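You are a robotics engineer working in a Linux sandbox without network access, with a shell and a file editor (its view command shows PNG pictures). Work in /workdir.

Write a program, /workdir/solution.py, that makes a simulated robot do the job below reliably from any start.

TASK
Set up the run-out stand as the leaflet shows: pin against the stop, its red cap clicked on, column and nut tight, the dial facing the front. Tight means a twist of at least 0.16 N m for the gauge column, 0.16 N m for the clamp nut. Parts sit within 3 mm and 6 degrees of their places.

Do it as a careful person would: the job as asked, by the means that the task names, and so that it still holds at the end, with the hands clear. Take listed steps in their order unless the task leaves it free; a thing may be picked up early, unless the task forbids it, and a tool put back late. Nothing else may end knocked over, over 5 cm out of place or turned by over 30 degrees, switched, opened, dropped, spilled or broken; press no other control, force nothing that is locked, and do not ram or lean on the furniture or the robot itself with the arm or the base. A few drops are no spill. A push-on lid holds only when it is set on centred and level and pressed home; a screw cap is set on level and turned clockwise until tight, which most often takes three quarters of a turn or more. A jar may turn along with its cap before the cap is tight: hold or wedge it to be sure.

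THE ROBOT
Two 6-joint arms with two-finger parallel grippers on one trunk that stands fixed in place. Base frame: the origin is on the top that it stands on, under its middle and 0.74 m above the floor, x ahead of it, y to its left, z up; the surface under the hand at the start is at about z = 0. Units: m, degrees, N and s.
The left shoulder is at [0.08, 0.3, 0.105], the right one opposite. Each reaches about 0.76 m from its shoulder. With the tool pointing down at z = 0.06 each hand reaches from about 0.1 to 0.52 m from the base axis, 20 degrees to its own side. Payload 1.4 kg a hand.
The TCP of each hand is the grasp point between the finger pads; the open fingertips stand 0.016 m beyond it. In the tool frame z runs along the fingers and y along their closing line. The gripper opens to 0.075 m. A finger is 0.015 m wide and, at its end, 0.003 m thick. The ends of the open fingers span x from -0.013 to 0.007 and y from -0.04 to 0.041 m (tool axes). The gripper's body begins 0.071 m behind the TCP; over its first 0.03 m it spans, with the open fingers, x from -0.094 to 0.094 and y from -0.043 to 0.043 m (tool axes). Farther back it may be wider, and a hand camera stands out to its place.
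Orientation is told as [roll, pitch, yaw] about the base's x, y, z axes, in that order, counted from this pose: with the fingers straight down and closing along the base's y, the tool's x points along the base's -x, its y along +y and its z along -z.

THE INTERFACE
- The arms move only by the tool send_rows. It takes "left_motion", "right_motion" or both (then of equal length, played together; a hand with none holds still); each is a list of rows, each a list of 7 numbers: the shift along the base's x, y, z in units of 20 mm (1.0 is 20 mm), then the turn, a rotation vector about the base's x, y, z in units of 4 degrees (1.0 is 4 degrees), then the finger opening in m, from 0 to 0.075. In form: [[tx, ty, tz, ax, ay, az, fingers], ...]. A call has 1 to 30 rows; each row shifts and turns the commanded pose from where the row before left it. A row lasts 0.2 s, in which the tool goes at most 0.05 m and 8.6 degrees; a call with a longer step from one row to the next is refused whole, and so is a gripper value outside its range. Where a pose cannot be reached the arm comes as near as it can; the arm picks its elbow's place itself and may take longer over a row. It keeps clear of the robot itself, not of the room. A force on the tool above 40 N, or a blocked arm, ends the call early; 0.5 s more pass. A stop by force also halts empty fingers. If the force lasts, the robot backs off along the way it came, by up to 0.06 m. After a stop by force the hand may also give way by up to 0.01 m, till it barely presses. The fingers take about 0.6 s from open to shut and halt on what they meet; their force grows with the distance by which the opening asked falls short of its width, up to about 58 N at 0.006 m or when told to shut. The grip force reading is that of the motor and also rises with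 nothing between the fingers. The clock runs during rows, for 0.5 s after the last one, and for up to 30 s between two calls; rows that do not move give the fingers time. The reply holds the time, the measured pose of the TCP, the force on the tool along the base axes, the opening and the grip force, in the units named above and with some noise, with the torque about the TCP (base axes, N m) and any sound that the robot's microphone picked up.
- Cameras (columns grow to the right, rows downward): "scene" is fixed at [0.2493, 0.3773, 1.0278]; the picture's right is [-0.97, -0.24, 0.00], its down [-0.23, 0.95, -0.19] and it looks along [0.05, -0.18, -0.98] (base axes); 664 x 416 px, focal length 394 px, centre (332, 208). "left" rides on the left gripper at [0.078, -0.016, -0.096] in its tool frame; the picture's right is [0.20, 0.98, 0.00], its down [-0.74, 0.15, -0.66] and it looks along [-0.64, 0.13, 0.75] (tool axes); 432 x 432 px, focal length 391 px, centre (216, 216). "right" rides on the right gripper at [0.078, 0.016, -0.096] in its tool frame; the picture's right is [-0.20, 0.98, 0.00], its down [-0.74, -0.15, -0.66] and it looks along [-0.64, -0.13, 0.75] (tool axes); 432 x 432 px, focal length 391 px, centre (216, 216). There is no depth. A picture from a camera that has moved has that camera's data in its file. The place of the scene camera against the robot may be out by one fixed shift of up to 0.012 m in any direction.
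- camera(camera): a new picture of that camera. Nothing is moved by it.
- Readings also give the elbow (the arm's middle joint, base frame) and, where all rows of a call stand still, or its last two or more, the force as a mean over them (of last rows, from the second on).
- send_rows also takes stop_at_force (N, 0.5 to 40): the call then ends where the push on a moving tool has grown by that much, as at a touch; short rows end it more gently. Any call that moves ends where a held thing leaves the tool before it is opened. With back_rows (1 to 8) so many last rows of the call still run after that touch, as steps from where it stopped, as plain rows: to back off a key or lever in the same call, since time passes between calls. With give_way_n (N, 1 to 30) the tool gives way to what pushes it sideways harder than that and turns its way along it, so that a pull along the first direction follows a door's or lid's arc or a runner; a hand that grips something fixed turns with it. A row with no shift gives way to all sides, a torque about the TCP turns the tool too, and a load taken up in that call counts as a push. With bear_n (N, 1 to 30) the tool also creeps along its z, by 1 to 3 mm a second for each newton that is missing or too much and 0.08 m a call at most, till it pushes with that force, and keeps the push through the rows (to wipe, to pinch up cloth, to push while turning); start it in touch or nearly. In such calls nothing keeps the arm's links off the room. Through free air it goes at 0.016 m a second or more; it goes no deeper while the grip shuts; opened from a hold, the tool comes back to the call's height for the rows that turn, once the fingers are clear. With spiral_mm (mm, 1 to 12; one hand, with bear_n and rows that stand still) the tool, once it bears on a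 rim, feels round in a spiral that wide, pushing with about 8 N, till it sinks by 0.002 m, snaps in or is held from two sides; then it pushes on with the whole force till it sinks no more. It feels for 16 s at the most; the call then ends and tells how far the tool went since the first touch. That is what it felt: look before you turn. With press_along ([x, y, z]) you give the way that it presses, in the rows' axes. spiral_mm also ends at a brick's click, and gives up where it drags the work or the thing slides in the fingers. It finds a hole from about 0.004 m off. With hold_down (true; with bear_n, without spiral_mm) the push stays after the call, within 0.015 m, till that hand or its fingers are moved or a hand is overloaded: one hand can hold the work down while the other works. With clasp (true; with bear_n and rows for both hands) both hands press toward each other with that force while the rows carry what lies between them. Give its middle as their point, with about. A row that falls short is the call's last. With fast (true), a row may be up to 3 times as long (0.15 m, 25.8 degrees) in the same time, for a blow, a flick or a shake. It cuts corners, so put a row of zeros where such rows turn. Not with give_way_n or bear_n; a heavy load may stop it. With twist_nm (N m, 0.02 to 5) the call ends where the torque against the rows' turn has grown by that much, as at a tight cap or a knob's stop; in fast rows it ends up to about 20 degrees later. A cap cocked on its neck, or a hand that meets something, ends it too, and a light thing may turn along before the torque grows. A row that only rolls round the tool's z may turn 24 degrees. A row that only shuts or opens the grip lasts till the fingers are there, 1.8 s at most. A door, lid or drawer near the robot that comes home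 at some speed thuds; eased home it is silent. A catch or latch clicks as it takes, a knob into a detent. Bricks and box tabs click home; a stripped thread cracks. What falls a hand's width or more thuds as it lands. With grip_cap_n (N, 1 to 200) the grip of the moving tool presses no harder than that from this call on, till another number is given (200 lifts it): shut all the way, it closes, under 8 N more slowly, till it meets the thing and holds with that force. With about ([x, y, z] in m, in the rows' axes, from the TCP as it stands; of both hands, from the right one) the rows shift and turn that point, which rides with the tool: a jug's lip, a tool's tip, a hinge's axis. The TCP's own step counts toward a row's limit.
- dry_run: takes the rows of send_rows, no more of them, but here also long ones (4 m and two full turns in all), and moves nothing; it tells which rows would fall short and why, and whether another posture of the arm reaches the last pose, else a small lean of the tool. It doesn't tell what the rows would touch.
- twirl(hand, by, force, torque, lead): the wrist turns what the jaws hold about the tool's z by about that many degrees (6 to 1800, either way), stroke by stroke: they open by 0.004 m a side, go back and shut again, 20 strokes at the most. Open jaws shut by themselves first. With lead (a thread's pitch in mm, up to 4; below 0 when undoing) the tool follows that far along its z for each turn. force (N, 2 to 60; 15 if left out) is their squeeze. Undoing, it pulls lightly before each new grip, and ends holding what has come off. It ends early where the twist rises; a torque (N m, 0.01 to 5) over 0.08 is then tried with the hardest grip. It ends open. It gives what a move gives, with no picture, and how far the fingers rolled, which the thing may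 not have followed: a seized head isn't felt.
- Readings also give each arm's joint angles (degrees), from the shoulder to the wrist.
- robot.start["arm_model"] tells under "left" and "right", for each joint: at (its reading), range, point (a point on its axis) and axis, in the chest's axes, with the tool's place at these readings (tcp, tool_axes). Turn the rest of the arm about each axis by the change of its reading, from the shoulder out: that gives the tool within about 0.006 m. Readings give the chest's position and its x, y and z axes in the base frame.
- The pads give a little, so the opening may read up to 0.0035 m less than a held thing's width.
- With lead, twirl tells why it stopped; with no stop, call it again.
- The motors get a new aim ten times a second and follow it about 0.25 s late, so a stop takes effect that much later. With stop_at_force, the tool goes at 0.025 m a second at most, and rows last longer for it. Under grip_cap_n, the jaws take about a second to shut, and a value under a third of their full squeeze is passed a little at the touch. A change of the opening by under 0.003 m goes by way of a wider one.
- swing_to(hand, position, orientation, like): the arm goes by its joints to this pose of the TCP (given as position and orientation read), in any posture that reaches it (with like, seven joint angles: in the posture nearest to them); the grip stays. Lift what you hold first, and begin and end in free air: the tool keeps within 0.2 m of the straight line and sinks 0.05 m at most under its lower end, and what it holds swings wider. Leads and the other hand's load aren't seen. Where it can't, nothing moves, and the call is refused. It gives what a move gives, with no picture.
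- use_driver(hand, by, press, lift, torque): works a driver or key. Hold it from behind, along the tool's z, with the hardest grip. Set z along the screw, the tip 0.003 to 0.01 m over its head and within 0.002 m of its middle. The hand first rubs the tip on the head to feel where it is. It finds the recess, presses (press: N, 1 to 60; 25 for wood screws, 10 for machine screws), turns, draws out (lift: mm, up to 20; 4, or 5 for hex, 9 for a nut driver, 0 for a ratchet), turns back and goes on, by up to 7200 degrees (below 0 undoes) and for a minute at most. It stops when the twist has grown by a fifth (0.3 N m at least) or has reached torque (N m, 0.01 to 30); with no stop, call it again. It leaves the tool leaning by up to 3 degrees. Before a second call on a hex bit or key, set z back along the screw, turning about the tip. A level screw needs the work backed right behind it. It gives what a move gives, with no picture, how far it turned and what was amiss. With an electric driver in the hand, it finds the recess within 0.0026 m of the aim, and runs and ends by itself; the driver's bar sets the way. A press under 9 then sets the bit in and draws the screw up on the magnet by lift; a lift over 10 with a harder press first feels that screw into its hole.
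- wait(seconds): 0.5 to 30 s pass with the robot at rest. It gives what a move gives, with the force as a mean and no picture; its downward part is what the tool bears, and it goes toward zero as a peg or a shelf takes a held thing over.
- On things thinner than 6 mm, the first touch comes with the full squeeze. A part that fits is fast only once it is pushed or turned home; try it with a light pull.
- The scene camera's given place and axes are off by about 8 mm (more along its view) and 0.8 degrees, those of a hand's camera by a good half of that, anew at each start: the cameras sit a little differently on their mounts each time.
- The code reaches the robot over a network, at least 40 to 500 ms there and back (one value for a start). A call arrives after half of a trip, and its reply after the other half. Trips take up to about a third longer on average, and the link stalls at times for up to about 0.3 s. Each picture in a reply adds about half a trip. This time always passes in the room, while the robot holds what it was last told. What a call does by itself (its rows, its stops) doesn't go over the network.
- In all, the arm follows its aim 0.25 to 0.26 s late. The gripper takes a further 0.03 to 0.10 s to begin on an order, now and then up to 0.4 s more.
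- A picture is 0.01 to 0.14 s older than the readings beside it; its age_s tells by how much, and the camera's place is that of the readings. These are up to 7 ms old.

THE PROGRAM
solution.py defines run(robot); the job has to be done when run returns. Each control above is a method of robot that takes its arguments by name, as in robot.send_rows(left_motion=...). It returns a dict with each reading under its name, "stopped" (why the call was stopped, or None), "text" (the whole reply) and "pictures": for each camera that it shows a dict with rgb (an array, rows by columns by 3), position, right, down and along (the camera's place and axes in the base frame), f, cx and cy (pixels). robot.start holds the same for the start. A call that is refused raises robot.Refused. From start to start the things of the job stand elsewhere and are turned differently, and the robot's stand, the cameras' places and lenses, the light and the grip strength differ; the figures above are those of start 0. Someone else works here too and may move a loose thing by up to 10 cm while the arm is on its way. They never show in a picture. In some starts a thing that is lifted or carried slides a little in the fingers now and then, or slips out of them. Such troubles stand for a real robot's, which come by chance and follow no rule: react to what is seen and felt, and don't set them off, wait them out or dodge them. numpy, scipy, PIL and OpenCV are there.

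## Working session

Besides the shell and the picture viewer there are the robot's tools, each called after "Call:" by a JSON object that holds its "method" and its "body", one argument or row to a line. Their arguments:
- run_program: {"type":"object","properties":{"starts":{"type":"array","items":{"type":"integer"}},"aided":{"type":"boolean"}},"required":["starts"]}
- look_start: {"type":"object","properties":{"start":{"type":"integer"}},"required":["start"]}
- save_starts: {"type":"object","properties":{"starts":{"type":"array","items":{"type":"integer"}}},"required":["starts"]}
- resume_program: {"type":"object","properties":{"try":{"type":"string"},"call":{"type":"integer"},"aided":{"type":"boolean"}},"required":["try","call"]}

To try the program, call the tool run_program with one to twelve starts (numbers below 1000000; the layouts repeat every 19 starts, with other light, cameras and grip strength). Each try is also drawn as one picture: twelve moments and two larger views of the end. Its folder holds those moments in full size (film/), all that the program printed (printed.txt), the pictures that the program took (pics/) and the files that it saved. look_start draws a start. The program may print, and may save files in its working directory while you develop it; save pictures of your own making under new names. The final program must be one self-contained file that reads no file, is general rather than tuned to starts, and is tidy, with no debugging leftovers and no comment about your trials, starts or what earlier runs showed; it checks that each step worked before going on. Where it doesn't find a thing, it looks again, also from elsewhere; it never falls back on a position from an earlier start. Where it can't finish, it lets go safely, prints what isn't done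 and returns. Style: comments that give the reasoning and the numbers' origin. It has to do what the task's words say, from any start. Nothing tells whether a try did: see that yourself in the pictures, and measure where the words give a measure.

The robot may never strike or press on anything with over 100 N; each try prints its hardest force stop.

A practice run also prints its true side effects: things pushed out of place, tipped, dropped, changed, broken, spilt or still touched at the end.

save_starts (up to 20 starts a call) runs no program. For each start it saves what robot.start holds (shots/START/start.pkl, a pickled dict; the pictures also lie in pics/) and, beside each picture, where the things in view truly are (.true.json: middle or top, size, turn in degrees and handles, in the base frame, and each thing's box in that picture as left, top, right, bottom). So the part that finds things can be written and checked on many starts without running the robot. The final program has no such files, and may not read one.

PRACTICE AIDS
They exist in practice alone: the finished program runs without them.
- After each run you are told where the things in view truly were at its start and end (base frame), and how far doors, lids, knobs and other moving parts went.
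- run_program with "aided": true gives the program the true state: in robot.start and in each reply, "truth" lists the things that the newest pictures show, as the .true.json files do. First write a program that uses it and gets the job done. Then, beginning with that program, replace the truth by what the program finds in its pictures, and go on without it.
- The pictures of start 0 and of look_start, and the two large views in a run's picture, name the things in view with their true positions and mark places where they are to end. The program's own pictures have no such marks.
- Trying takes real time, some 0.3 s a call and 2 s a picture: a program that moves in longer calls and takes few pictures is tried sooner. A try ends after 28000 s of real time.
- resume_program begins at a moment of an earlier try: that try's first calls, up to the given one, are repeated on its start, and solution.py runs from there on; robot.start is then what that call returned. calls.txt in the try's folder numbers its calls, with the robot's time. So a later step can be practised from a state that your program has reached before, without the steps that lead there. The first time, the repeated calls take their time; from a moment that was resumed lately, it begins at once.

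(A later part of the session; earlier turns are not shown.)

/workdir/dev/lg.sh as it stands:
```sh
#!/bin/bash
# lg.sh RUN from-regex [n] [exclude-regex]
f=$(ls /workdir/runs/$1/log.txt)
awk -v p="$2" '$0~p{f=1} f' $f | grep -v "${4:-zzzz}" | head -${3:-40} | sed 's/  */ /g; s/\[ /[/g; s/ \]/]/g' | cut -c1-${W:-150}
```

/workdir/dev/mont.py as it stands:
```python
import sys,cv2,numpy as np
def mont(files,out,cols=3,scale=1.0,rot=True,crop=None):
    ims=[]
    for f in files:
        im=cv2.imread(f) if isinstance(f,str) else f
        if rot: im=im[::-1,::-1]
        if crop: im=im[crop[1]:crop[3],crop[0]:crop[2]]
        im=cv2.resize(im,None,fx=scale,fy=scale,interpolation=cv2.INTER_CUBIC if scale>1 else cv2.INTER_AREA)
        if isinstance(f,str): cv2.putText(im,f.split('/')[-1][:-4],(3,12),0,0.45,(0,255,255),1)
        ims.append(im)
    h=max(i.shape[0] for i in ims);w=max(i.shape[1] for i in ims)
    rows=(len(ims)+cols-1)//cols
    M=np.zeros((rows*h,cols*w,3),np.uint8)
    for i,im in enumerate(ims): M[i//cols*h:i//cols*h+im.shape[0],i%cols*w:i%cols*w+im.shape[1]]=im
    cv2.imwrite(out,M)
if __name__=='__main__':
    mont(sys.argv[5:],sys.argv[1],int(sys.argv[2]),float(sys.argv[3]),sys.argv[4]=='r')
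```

View /workdir/tmp/m.jpg

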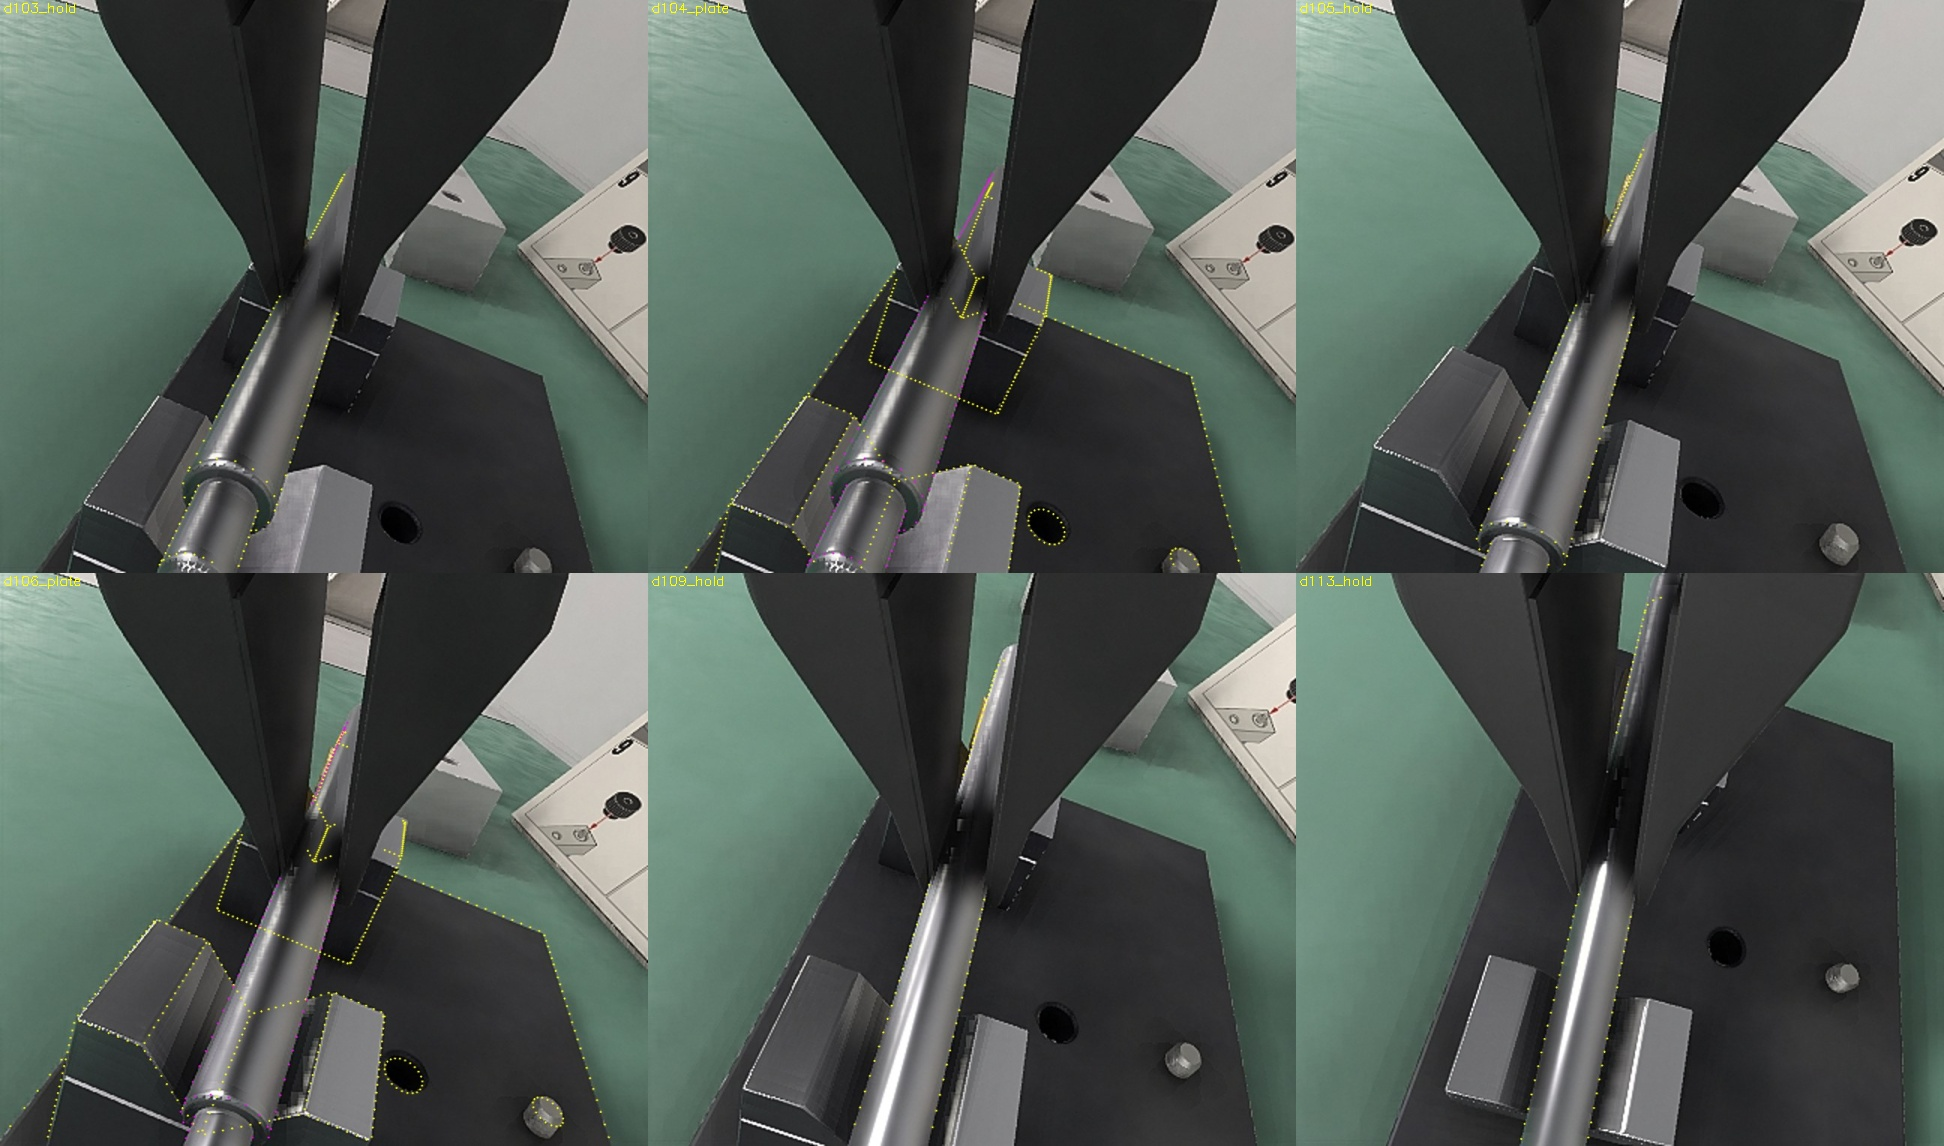

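```bash
cd /workdir; W=170 dev/lg.sh 031_start37 'STEP 2' 42 'tempered|way round'; ls runs/031_start37 | grep -v -E '^d[0-9]|^state|^keep' | head -20; ls runs/031_start37/pics | tail -4
```

```text
[640] STEP 2 end stop t=281
[640] plan end stop direct 1.1
[645] pick end stop [0. 0. 46.] [180. 30. 180.] [19. 38. 52. 60. 1. -5.]
[646] sight end stop score 0.87 len 156 [0.74 1.34 0.56 0.14 0.03 3.23] 66
[652] gripped 0.0151 53.6 [-1.74 -1.3 0.08 0.02 0.13 -0.23]
[654] hold score 0.76 len 108 [1.25 -0.03 0.49 -0.53 -2.64 -0.53] tilt 2.0 z 40.7 [(1, 39)] 67
[661] hold score 0.81 len 77 [1.84 0.02 1.48 -0.04 2.59 -1.] tilt 6.0 z 64.3 [(3, 67)] 68
[662] plate score 0.85 len 132 [0.64 0.26 -0.58 0. 0.47 0.02] 69
[662] tempered [0.7 0.37 -0.41 0.09 0.13 0.07]
[662] miss [4.26 2.19 -8.32 2.6 -5.09 -0.43]
[666] hold score 0.87 len 57 [2.33 -0.04 2.22 0.33 7.7 -1.17] SLID tilt 5.2 z 56.0 [(3, 60)] 70
[666] plate score 0.81 len 154 [0.94 -0.15 -1.35 -0.15 0.56 0.11] 71
[666] tempered [1.19 -0.01 -1.02 0.04 0.14 0.07]
[666] miss [3.01 2.59 -0.5 2.65 -4.17 -0.03]
[669] hold score 0.87 len 53 [0.1 0.12 -0.08 -0.03 0.33 -0.49] tilt 0.7 z 55.2 [(8, 60)] 72
[670] plate score 0.81 len 152 [0.57 0. -1.49 -0.14 0.64 0.21] 73
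[670] tempered [0.96 0.12 -1.07 0.08 0.2 0.1]
[670] miss [0.5 0.54 0.37 0.43 -0.18 -0.49]
[671] slide level 12.8 short 13.2 [0.8 0.4 -0.] [-0.2 0.5 -0.] [0.7 -0.5 -1.1]
[672] slide level 10.8 short 11.3 [0.3 0.4 -0.] [-0.2 0.4 -0.] [0.1 -0.5 -0.3]
[673] slide level 8.8 short 9.4 [0.4 -1.3 0.] [-0.1 0.3 0.3] [-0.1 0.4 -0.9]
[674] slide level 6.8 short 7.7 [0.5 -0.8 0.] [-0.2 0.4 0.2] [-0.4 0.5 0.7]
[675] slide level 4.8 short 7.1 [0.4 0.1 -0.] [-0.3 0.4 0.] [-2.7 -0.1 5.4]
[677] slide push 5 short 7.3 [0.1 -1.3 0.] [-0.2 0.3 0.1] [-1.7 1.1 0.4]
[678] slide push 10 short 6.8 [-0.1 0.3 -0.] [-0. 0.1 -0.] [-0.5 0.8 3.7]
[680] slide push 15 short 6.1 [-0.6 0.2 0.] [0. 0. -0.] [-0.1 0. 9.6]
[681] hold score 0.91 len 34 [0.2 0.03 -0.01 -0.01 0.5 0.04] tilt 0.3 z 46.8 [(9, 53)] 74
[681] insert end stop 0 short 6.2 False
[684] hold score 0.84 len 76 [-1.63 0.24 -2.22 -0.41 -4.73 -0.08] tilt 5.5 z 66.4 [(9, 68)] 75
[684] plate score 0.81 len 139 [0.2 -1.2 -1.31 -0.18 0.54 0.41] 76
[684] tempered [0.61 -1.1 -0.9 0.02 0.19 0.24]
[684] miss [-6.78 -0.37 -10.77 -2.21 5.25 0.12]
[689] hold score 0.91 len 53 [0.15 0.08 -0.04 -0.14 0.21 -0.19] tilt 5.1 z 52.9 [(3, 57)] 77
[690] plate score 0.78 len 154 [0.13 -1.34 -1.27 -0.23 0.54 0.45] 78
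[690] tempered [0.6 -1.25 -0.84 0. 0.16 0.25]
[690] miss [3.72 1.78 2.75 2.39 -4.22 -0.4]
[692] hold score 0.88 len 57 [0.07 0.15 -0.1 -0.09 0.32 -0.38] tilt 0.2 z 55.8 [(8, 60)] 79
[693] plate score 0.79 len 149 [0.72 -0.27 -1.77 -0.28 0.59 0.22] 80
[693] tempered [1.18 -0.1 -1.28 -0. 0.15 0.08]
[693] miss [-0.47 -1.46 -0.45 -0.02 0.11 -0.29]
[694] hold score 0.87 len 56 [0.04 0.16 -0.11 -0.03 0.34 -0.42] tilt 0.0 z 56.0 [(9, 61)] 81
[695] plate score 0.81 len 150 [0.93 -0.19 -1.91 -0.24 0.58 0.18] 82
calls.txt
film
film.png
log.txt
lost_143.pkl
lost_147.pkl
lost_151.pkl
lost_155.pkl
lost_159.pkl
pics
printed.txt
solution.py
tap.pkl
983_scene.json
983_scene.png
984_left.json
984_left.png
```

```bash
cd /workdir; W=170 dev/lg.sh 031_start37 '\] *tempered.*0.93|plate score 0.81 len 150' 40 'tempered|way round' | sed '/STEP 3/q'; python dev/mont.py tmp/m.jpg 3 0.75 0 runs/031_start37/d06[78]_*.jpg runs/031_start37/d07[02]_*.jpg runs/031_start37/d09[79]_*.jpg
```

```text
[695] plate score 0.81 len 150 [0.93 -0.19 -1.91 -0.24 0.58 0.18] 82
[695] tempered [1.36 -0.03 -1.43 0.01 0.14 0.07]
[695] miss [-0.42 0. -0.76 -0.14 0.2 -0.06]
[697] slide level 13.4 short 15.1 [-0.2 -0.1 0.] [0.1 0.2 0.1] [-0.2 0.2 -1.1]
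[698] slide level 11.4 short 12.5 [-1.6 -0.1 0.] [0.1 0. 0.1] [0.4 -0.5 -0.3]
[698] slide level 9.4 short 8.6 [-3.4 -0.5 0.] [0. -0.2 0.1] [-0.1 0.3 -1.]
[699] slide level 7.4 short 7.8 [-2.2 0.2 0.] [0. -0.2 -0.1] [-3.3 0.7 2.]
[700] slide level 5.4 short 7.4 [-2.3 0.4 0.] [-0.4 -0.1 0.1] [-3.1 -0.7 7.5]
[702] slide level 3.4 short 6.3 [-2.3 1.1 0.] [-0.5 0.1 0.] [-6.5 -1.5 15.7]
[703] slide push 5 short 7.1 [-1.3 -0.1 0.] [-0.5 0.1 0.2] [-3.3 0.9 6.8]
[705] slide push 10 short 6.8 [-1.6 -0.2 0.] [-0.5 -0.4 0.2] [-2.6 0. 7.3]
[706] slide push 15 short 6.1 [-2.4 -0.9 0.] [-0.3 -0.2 0.3] [-2.7 -0.2 14.7]
[707] hold score 0.91 len 32 [0.22 0.04 -0.02 -0.06 0.53 0.09] tilt 0.8 z 46.2 [(9, 53)] 83
[734] KEYS {'the left tool went since the first touch': [0.0005, -0.0003, 0.0001]}
[734] STOP [0.1 2.5 1.7] 0.015
[735] slide level 5.0 short 6.4 [-0.3 0.5 -0.] [-0.7 0.2 -0.] [-3.8 1.4 7.7]
[736] slide level 3.0 short 5.9 [0.1 2.3 -0.] [-0.8 0.5 -0.4] [-6.6 0.4 13.1]
[738] slide push 5 short 6.3 [-0.1 1.9 -0.] [-0.4 0.1 -0.2] [-3.7 1.3 7.7]
[740] slide push 10 short 5.8 [-0.9 0.1 0.] [-0.4 0. 0.1] [-1.4 2.1 10.7]
[741] slide push 15 short 5.0 [-1.1 0.4 0.] [-0.6 -0.2 0.] [-4.5 2.2 17.2]
[741] insert end stop 1 short 5.0 False
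[746] hold score 0.89 len 43 [0.2 0.1 -0.11 -0.03 0.4 -0.29] tilt 1.1 z 55.6 [(9, 60)] 84
[746] plate score 0.79 len 160 [1.15 -0.21 -1.71 -0.02 0.38 0.09] 85
[746] tempered [1.34 -0.17 -1.46 0.04 0.06 0.07]
[746] miss [5.66 6.71 -0.55 -1.31 0.37 0.66]
[751] hold score 0.88 len 52 [0.14 0.16 -0.13 -0.23 0.36 -0.39] tilt 0.6 z 54.4 [(8, 59)] 86
[752] plate score 0.77 len 151 [0.55 -0.83 -1.71 -0.22 0.5 0.36] 87
[752] tempered [1.03 -0.74 -1.26 0. 0.13 0.17]
[752] miss [-0.41 0.85 0.99 -0.35 -0.31 -0.2]
[755] slide level 13.4 short 15.0 [0.4 -0.6 -0.] [0.2 0.2 0.1] [-0.9 0.2 -0.9]
[755] slide level 11.4 short 11.0 [-2.9 0.8 0.] [-0.1 -0.2 0.1] [0.3 1.1 -0.6]
[756] slide level 9.4 short 10.4 [-0.9 1.9 -0.] [-0.2 -0. -0.2] [-0.8 0. -1.]
[757] slide level 7.4 short 8.3 [0.3 1.6 -0.] [-0. 0.2 -0.4] [-0.3 -0.5 -1.2]
[758] slide level 5.4 short 7.1 [0.4 0.9 -0.] [0.1 0.2 -0.4] [-3.3 -0.7 8.9]
[760] slide level 3.4 short 6.4 [0.2 1.5 -0.] [-0.1 0.3 -0.1] [-5.9 -1. 14.1]
[762] slide push 5 short 6.9 [0.2 1.1 -0.] [-0.1 -0. 0.1] [-3.5 0.4 5.6]
[763] slide push 10 short 6.7 [-0.1 0.2 -0.] [-0. -0. 0.1] [-2. 0.7 7.6]
[765] slide push 15 short 6.3 [-0.5 0.1 0.] [0.1 0. 0.1] [-1.6 0. 11.5]
[766] hold score 0.91 len 35 [0.22 0.07 -0.07 -0.13 0.54 0.17] tilt 0.5 z 46.6 [(9, 53)] 88
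[766] insert end stop 2 short 6.3 Falseawk: warning: escape sequence `\]' treated as plain `]'
```

View /workdir/tmp/m.jpg

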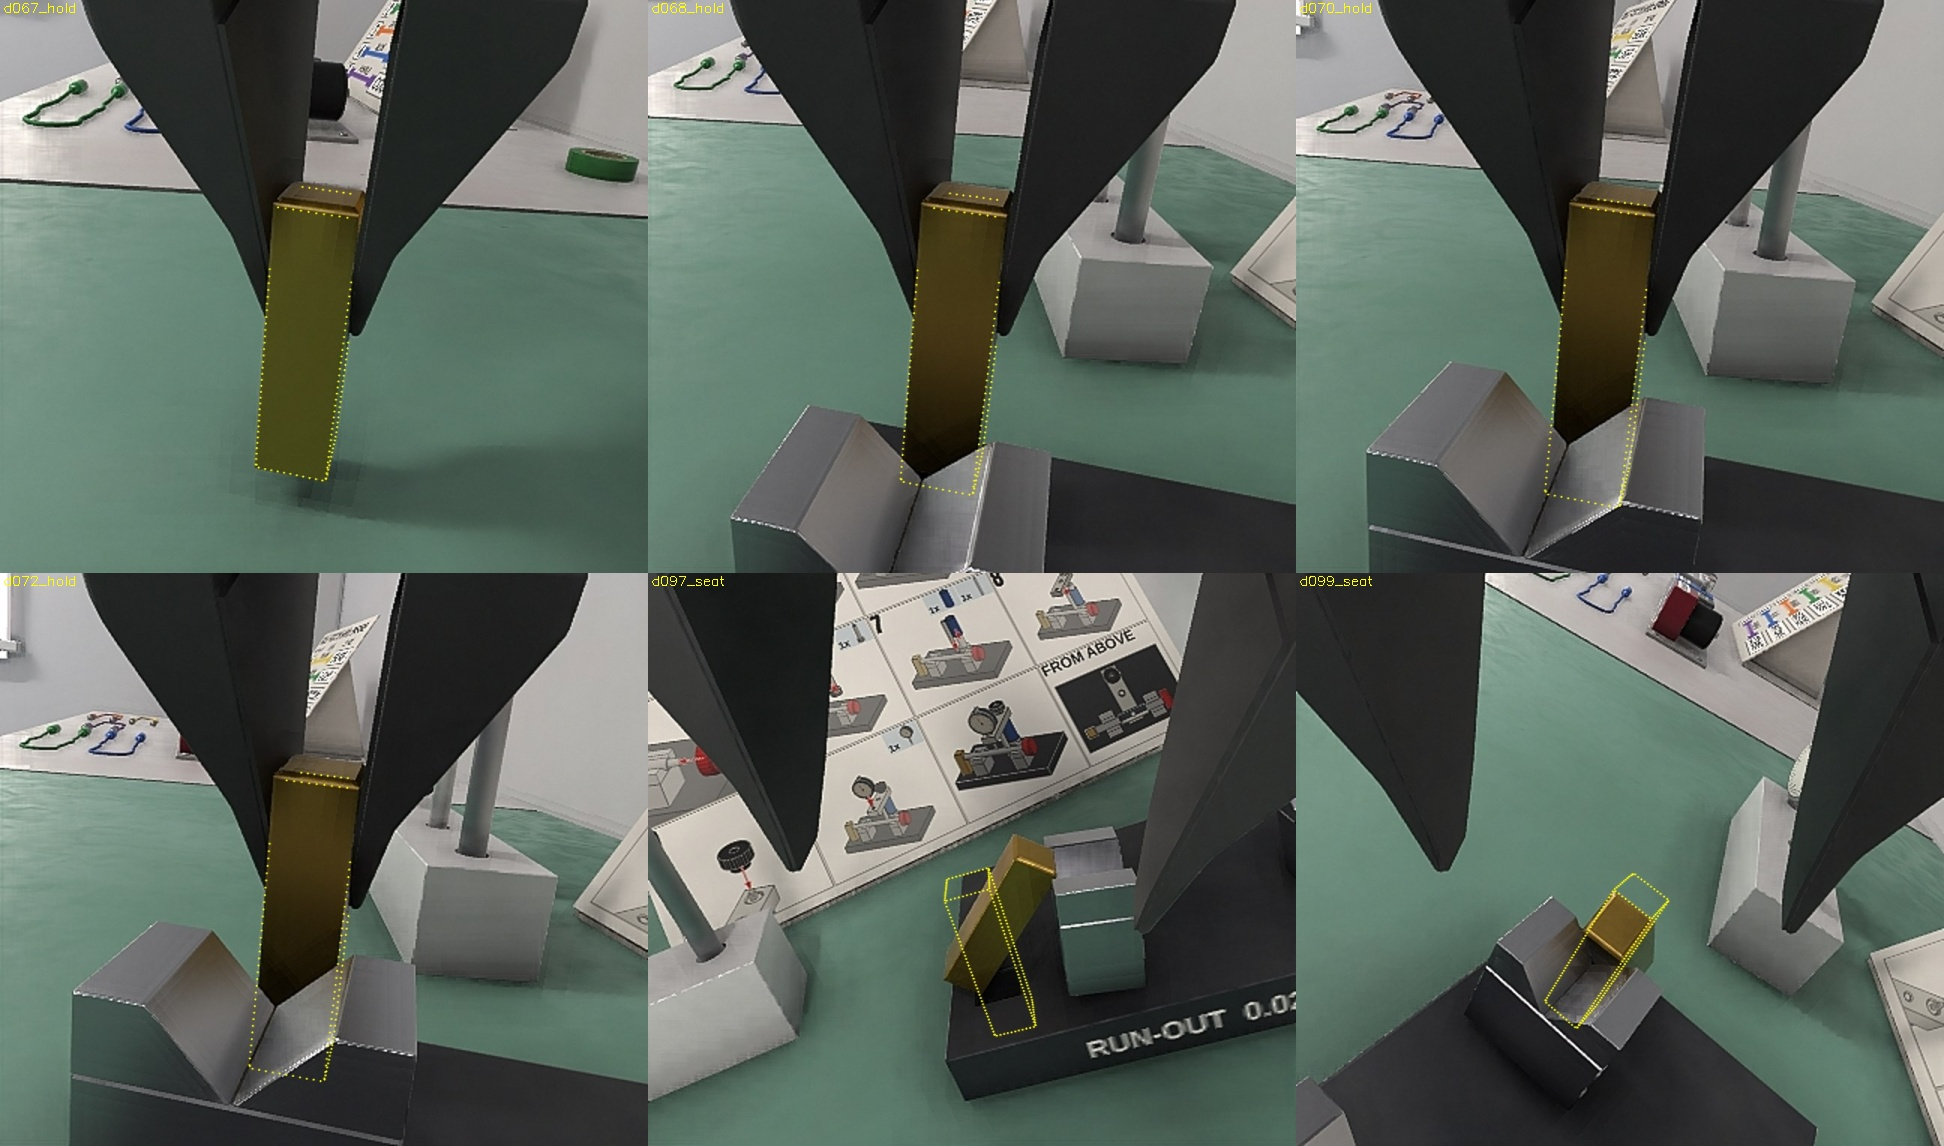

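```bash
cd /workdir; awk '/insert end stop 2/{f=1} /STEP 3/{f=0} f' runs/031_start37/log.txt | grep -v -E 'tempered|plate score' | tr -s ' ' | cut -c1-170; echo; for r in runs/029_start* runs/030_start* runs/031_start*; do awk '/STEP 2/{f=1} /STEP 3/{f=0} f' $r/log.txt | grep -E 'hold score|insert' | sed -E 's/.*hold score (\S+) len ([0-9]+) \[(.*)\] (SLID)? ?tilt (\S+) z (\S+) \[\(([0-9]+), ([0-9]+)\)\].*/\5:\7,\6:\8\4/; s/.*insert end stop (.) short (\S+).*/[\2]/' | head -9 | tr '\n' ' ' | sed "s|^|${r#runs/0} |"; echo; done | cut -c1-200
```

```text
[ 766] insert end stop 2 short 6.3 False
[ 770] hold score 0.80 len 71 [-0.14 0.24 -0.22 0.06 0.65 -0.28] tilt 0.6 z 61.3 [(8, 65)] 89
[ 770] miss [-0.07 -0.72 -5.53 0.47 0.04 -0.09]
[ 773] hold score 0.88 len 55 [ 0.07 0.18 -0.15 -0.04 0.37 -0.26] tilt 0.1 z 55.5 [(9, 60)] 91
[ 773] miss [-0.18 -1.19 -0.61 -0.21 0.25 -0.32]
[ 777] slide level 12.5 short 12.1 [ 0.4 -0.7 -0. ] [0.1 0.3 0.1] [ 0. -0.4 -0.6]
[ 778] slide level 10.5 short 9.4 [ 0.5 -1.6 0. ] [0.2 0.2 0.1] [-1.3 0.1 0.2]
[ 779] slide level 8.5 short 9.4 [ 3.4 -1.6 -0. ] [0.2 0.8 0.3] [-2.6 0.3 5.6]
[ 781] slide level 6.5 short 9.0 [ 3.5 -1.2 -0. ] [0.3 0.8 0.2] [-3.5 -1.5 8.6]
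[ 782] slide push 5 short 9.4 [ 3.6 -1.8 -0. ] [0.2 0.7 0. ] [-1.9 -0.2 3.6]
[ 784] slide push 10 short 9.3 [ 2.7 -2.6 -0. ] [0.3 0.6 0.2] [ 2.5 -0.6 4.9]
[ 785] slide push 15 short 8.6 [ 2.6 -1.9 -0. ] [0.4 0.6 0. ] [ 0.3 -1. 8.5]
[ 786] hold score 0.90 len 37 [ 0.22 0.08 -0.1 0.24 0.43 -0.09] tilt 0.8 z 48.4 [(9, 55)] 93
[ 812] KEYS {'the left tool went since the first touch': [-0.0011, -0.0003, -0.0002]}
[ 812] STOP [1.2 0.4 7.6] 0.015
[ 813] slide level 6.3 short 7.4 [ 0.4 1.1 -0. ] [0. 0.4 0.1] [-2.4 -1.6 12.3]
[ 815] slide level 4.3 short 7.0 [ 0.7 1.3 -0. ] [-0.1 0.3 0.2] [-7. 0.3 15.1]
[ 816] slide push 5 short 7.3 [ 0.3 0.5 -0. ] [-0.2 0.2 0.3] [ 0.4 0.9 11.2]
[ 818] slide push 10 short 6.4 [-0.6 1.2 -0. ] [-0.2 -0. 0.3] [-2.3 0.3 17.7]
[ 820] slide push 15 short 2.7 [-2.5 0.8 0. ] [-0.4 -0.2 0.4] [-2.9 -0.4 19.3]
[ 822] slide push 15 short 0.6 [-2.5 2.4 0. ] [-0.6 -0.6 0.3] [-6. 1.1 25.1]
[ 822] insert end stop 3 short 0.6 False
[ 829] seat end stop score 0.69 len 58 off 3.4 [-0.13 -1.08 -3.71 -4.15 1.45 -0.29] 95
[ 833] seat end stop score 0.27 len 105 off 5.4 [-0.79 0.1 -6.09 0.01 -2.33 1.42] 97
[ 837] seat end stop score 0.55 len 72 off 4.8 [-0.35 1.77 -4.71 -1. -1.4 0.21] 99
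[ 837] located end stop 1 [-0.01 -0.87 -3.64 -4.08 1.14 -0.48] TRUE [9.1 2.8 8.3]/2/44 [-122.0, -151.0]

29_start1 1.5:0,42.2:42 1.0:2,66.8:68 0.7:1,56.3:58 [-0.5] 
29_start10 1.0:1,44.1:43 0.5:1,68.9:70SLID 0.3:1,57.2:58 [-1.1] 
29_start11 1.0:1,44.0:44 0.7:1,66.9:67 0.3:0,56.5:57 [-1.3] 
29_start12 1.3:1,42.5:43 0.8:2,68.1:69 0.7:1,57.9:59 0.6:1,56.5:57 [-1.0] 
29_start14 1.2:0,44.6:44 9.6:1,69.0:68SLID 2.2:9,52.0:55 1.3:7,61.6:61 0.9:8,55.8:55 0.5:9,56.1:55 2.4:10,48.3:53 [6.9] 0.7:10,61.7:60 
29_start17 2.2:1,45.8:46 3.7:2,65.8:66 2.1:2,56.4:57 [-1.7] 
29_start18 1.2:0,48.2:46 4.5:1,61.4:64 0.0:4,57.0:60 [-1.5] 
29_start2 2.0:1,46.5:47 0.8:1,65.7:67 0.3:1,56.2:58 [-1.5] 
29_start5 0.9:0,45.7:45 1.3:1,64.5:66 0.4:1,55.7:57 [-1.1] 
29_start7 2.3:1,41.9:44 9.0:3,70.6:68SLID 4.0:7,52.5:53 0.4:4,58.8:58 0.8:4,54.1:55 4.9:4,57.3:59SLID [0.1] 
29_start8 2.4:1,41.3:41 4.1:3,64.4:66 0.9:1,58.0:59 0.2:0,56.2:57 [-1.6] 
29_start9 2.3:0,45.2:44 91.0:90,21.9:20 122.3:122,34.4:31 89.2:88,15.0:13 1.9:2,62.3:63 1.8:2,59.1:59 0.9:1,56.8:56 [-0.2] 
30_start1 0.4:0,41.7:43 0.8:0,66.5:68 2.1:1,56.7:58 [-1.9] 
30_start11 1.4:0,47.0:48 0.2:2,65.7:67 3.1:1,56.8:58 3.4:2,57.7:59 0.3:1,57.5:59 [-1.9] 
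30_start15 1.3:0,46.1:44 1.7:2,63.7:66 2.1:1,53.3:56 0.9:1,57.3:60 5.3:0,54.1:58SLID 0.9:5,57.9:59 0.4:2,43.8:48 [3.5] 0.9:3,57.3:60 
30_start17 2.2:1,44.3:44 0.5:3,64.5:65 1.6:1,57.9:58 1.6:1,57.3:57 [-0.9] 
30_start18 2.0:0,44.7:44 7.0:3,62.0:65 0.2:5,57.6:60 [-2.6] 
30_start5 0.9:0,41.7:42 1.3:1,65.5:67 1.9:1,54.7:56 2.6:2,56.0:58 0.8:1,51.6:54 [10.5] 0.1:1,59.8:61 1.8:1,55.4:57 [0.9] 
30_start7 1.8:0,41.3:42 0.6:2,66.7:69 0.8:1,56.1:57 0.4:0,41.9:42SLID 0.4:0,57.5:57 0.4:0,57.5:57 [-0.3] 
30_start8 1.0:0,41.7:40 0.8:1,64.0:65 0.4:1,56.3:57 [-1.8] 
31_start19 0.6:1,42.9:42 0.6:2,66.6:67 0.1:1,56.8:57 [-0.7] 
31_start20 1.7:0,44.5:44SLID 0.8:2,64.8:64 0.8:2,55.8:55 0.5:2,57.1:57 [-0.5] 
31_start21 1.2:1,45.8:44 0.9:2,65.3:66 0.3:1,56.3:56 [-1.0] 

31_start23 1.2:1,44.0:44 0.8:2,66.2:67 0.5:1,57.2:57 [-0.9] 
31_start25 0.4:0,46.5:46 1.1:0,64.8:66 0.9:1,58.3:58SLID [-1.3] 
31_start26 0.8:0,47.1:48 1.2:1,67.2:69 2.0:1,56.8:58SLID [1.4] 
31_start30 1.3:0,45.4:46 0.4:1,66.5:67 0.4:1,57.3:57 [-1.6] 
31_start32 0.8:1,42.0:41 0.6:1,66.4:65 0.6:1,56.8:56 [0.8] 
31_start35 1.6:0,46.9:48 1.1:1,65.2:69 0.9:0,56.9:60 [-3.6] 
31_start37 2.0:1,40.7:39 6.0:3,64.3:67 5.2:3,56.0:60SLID 0.7:8,55.2:60 0.3:9,46.8:53 [6.2] 5.5:9,66.4:68 5.1:3,52.9:57 0.2:8,55.8:60 
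31_start5 1.0:0,43.9:45 1.5:1,63.9:66 1.9:1,54.7:57 0.2:2,55.0:57 0.1:2,56.8:59 0.4:2,56.4:59 2.8:2,51.3:54SLID [10.1] 0.5:3,61.6:63 
```

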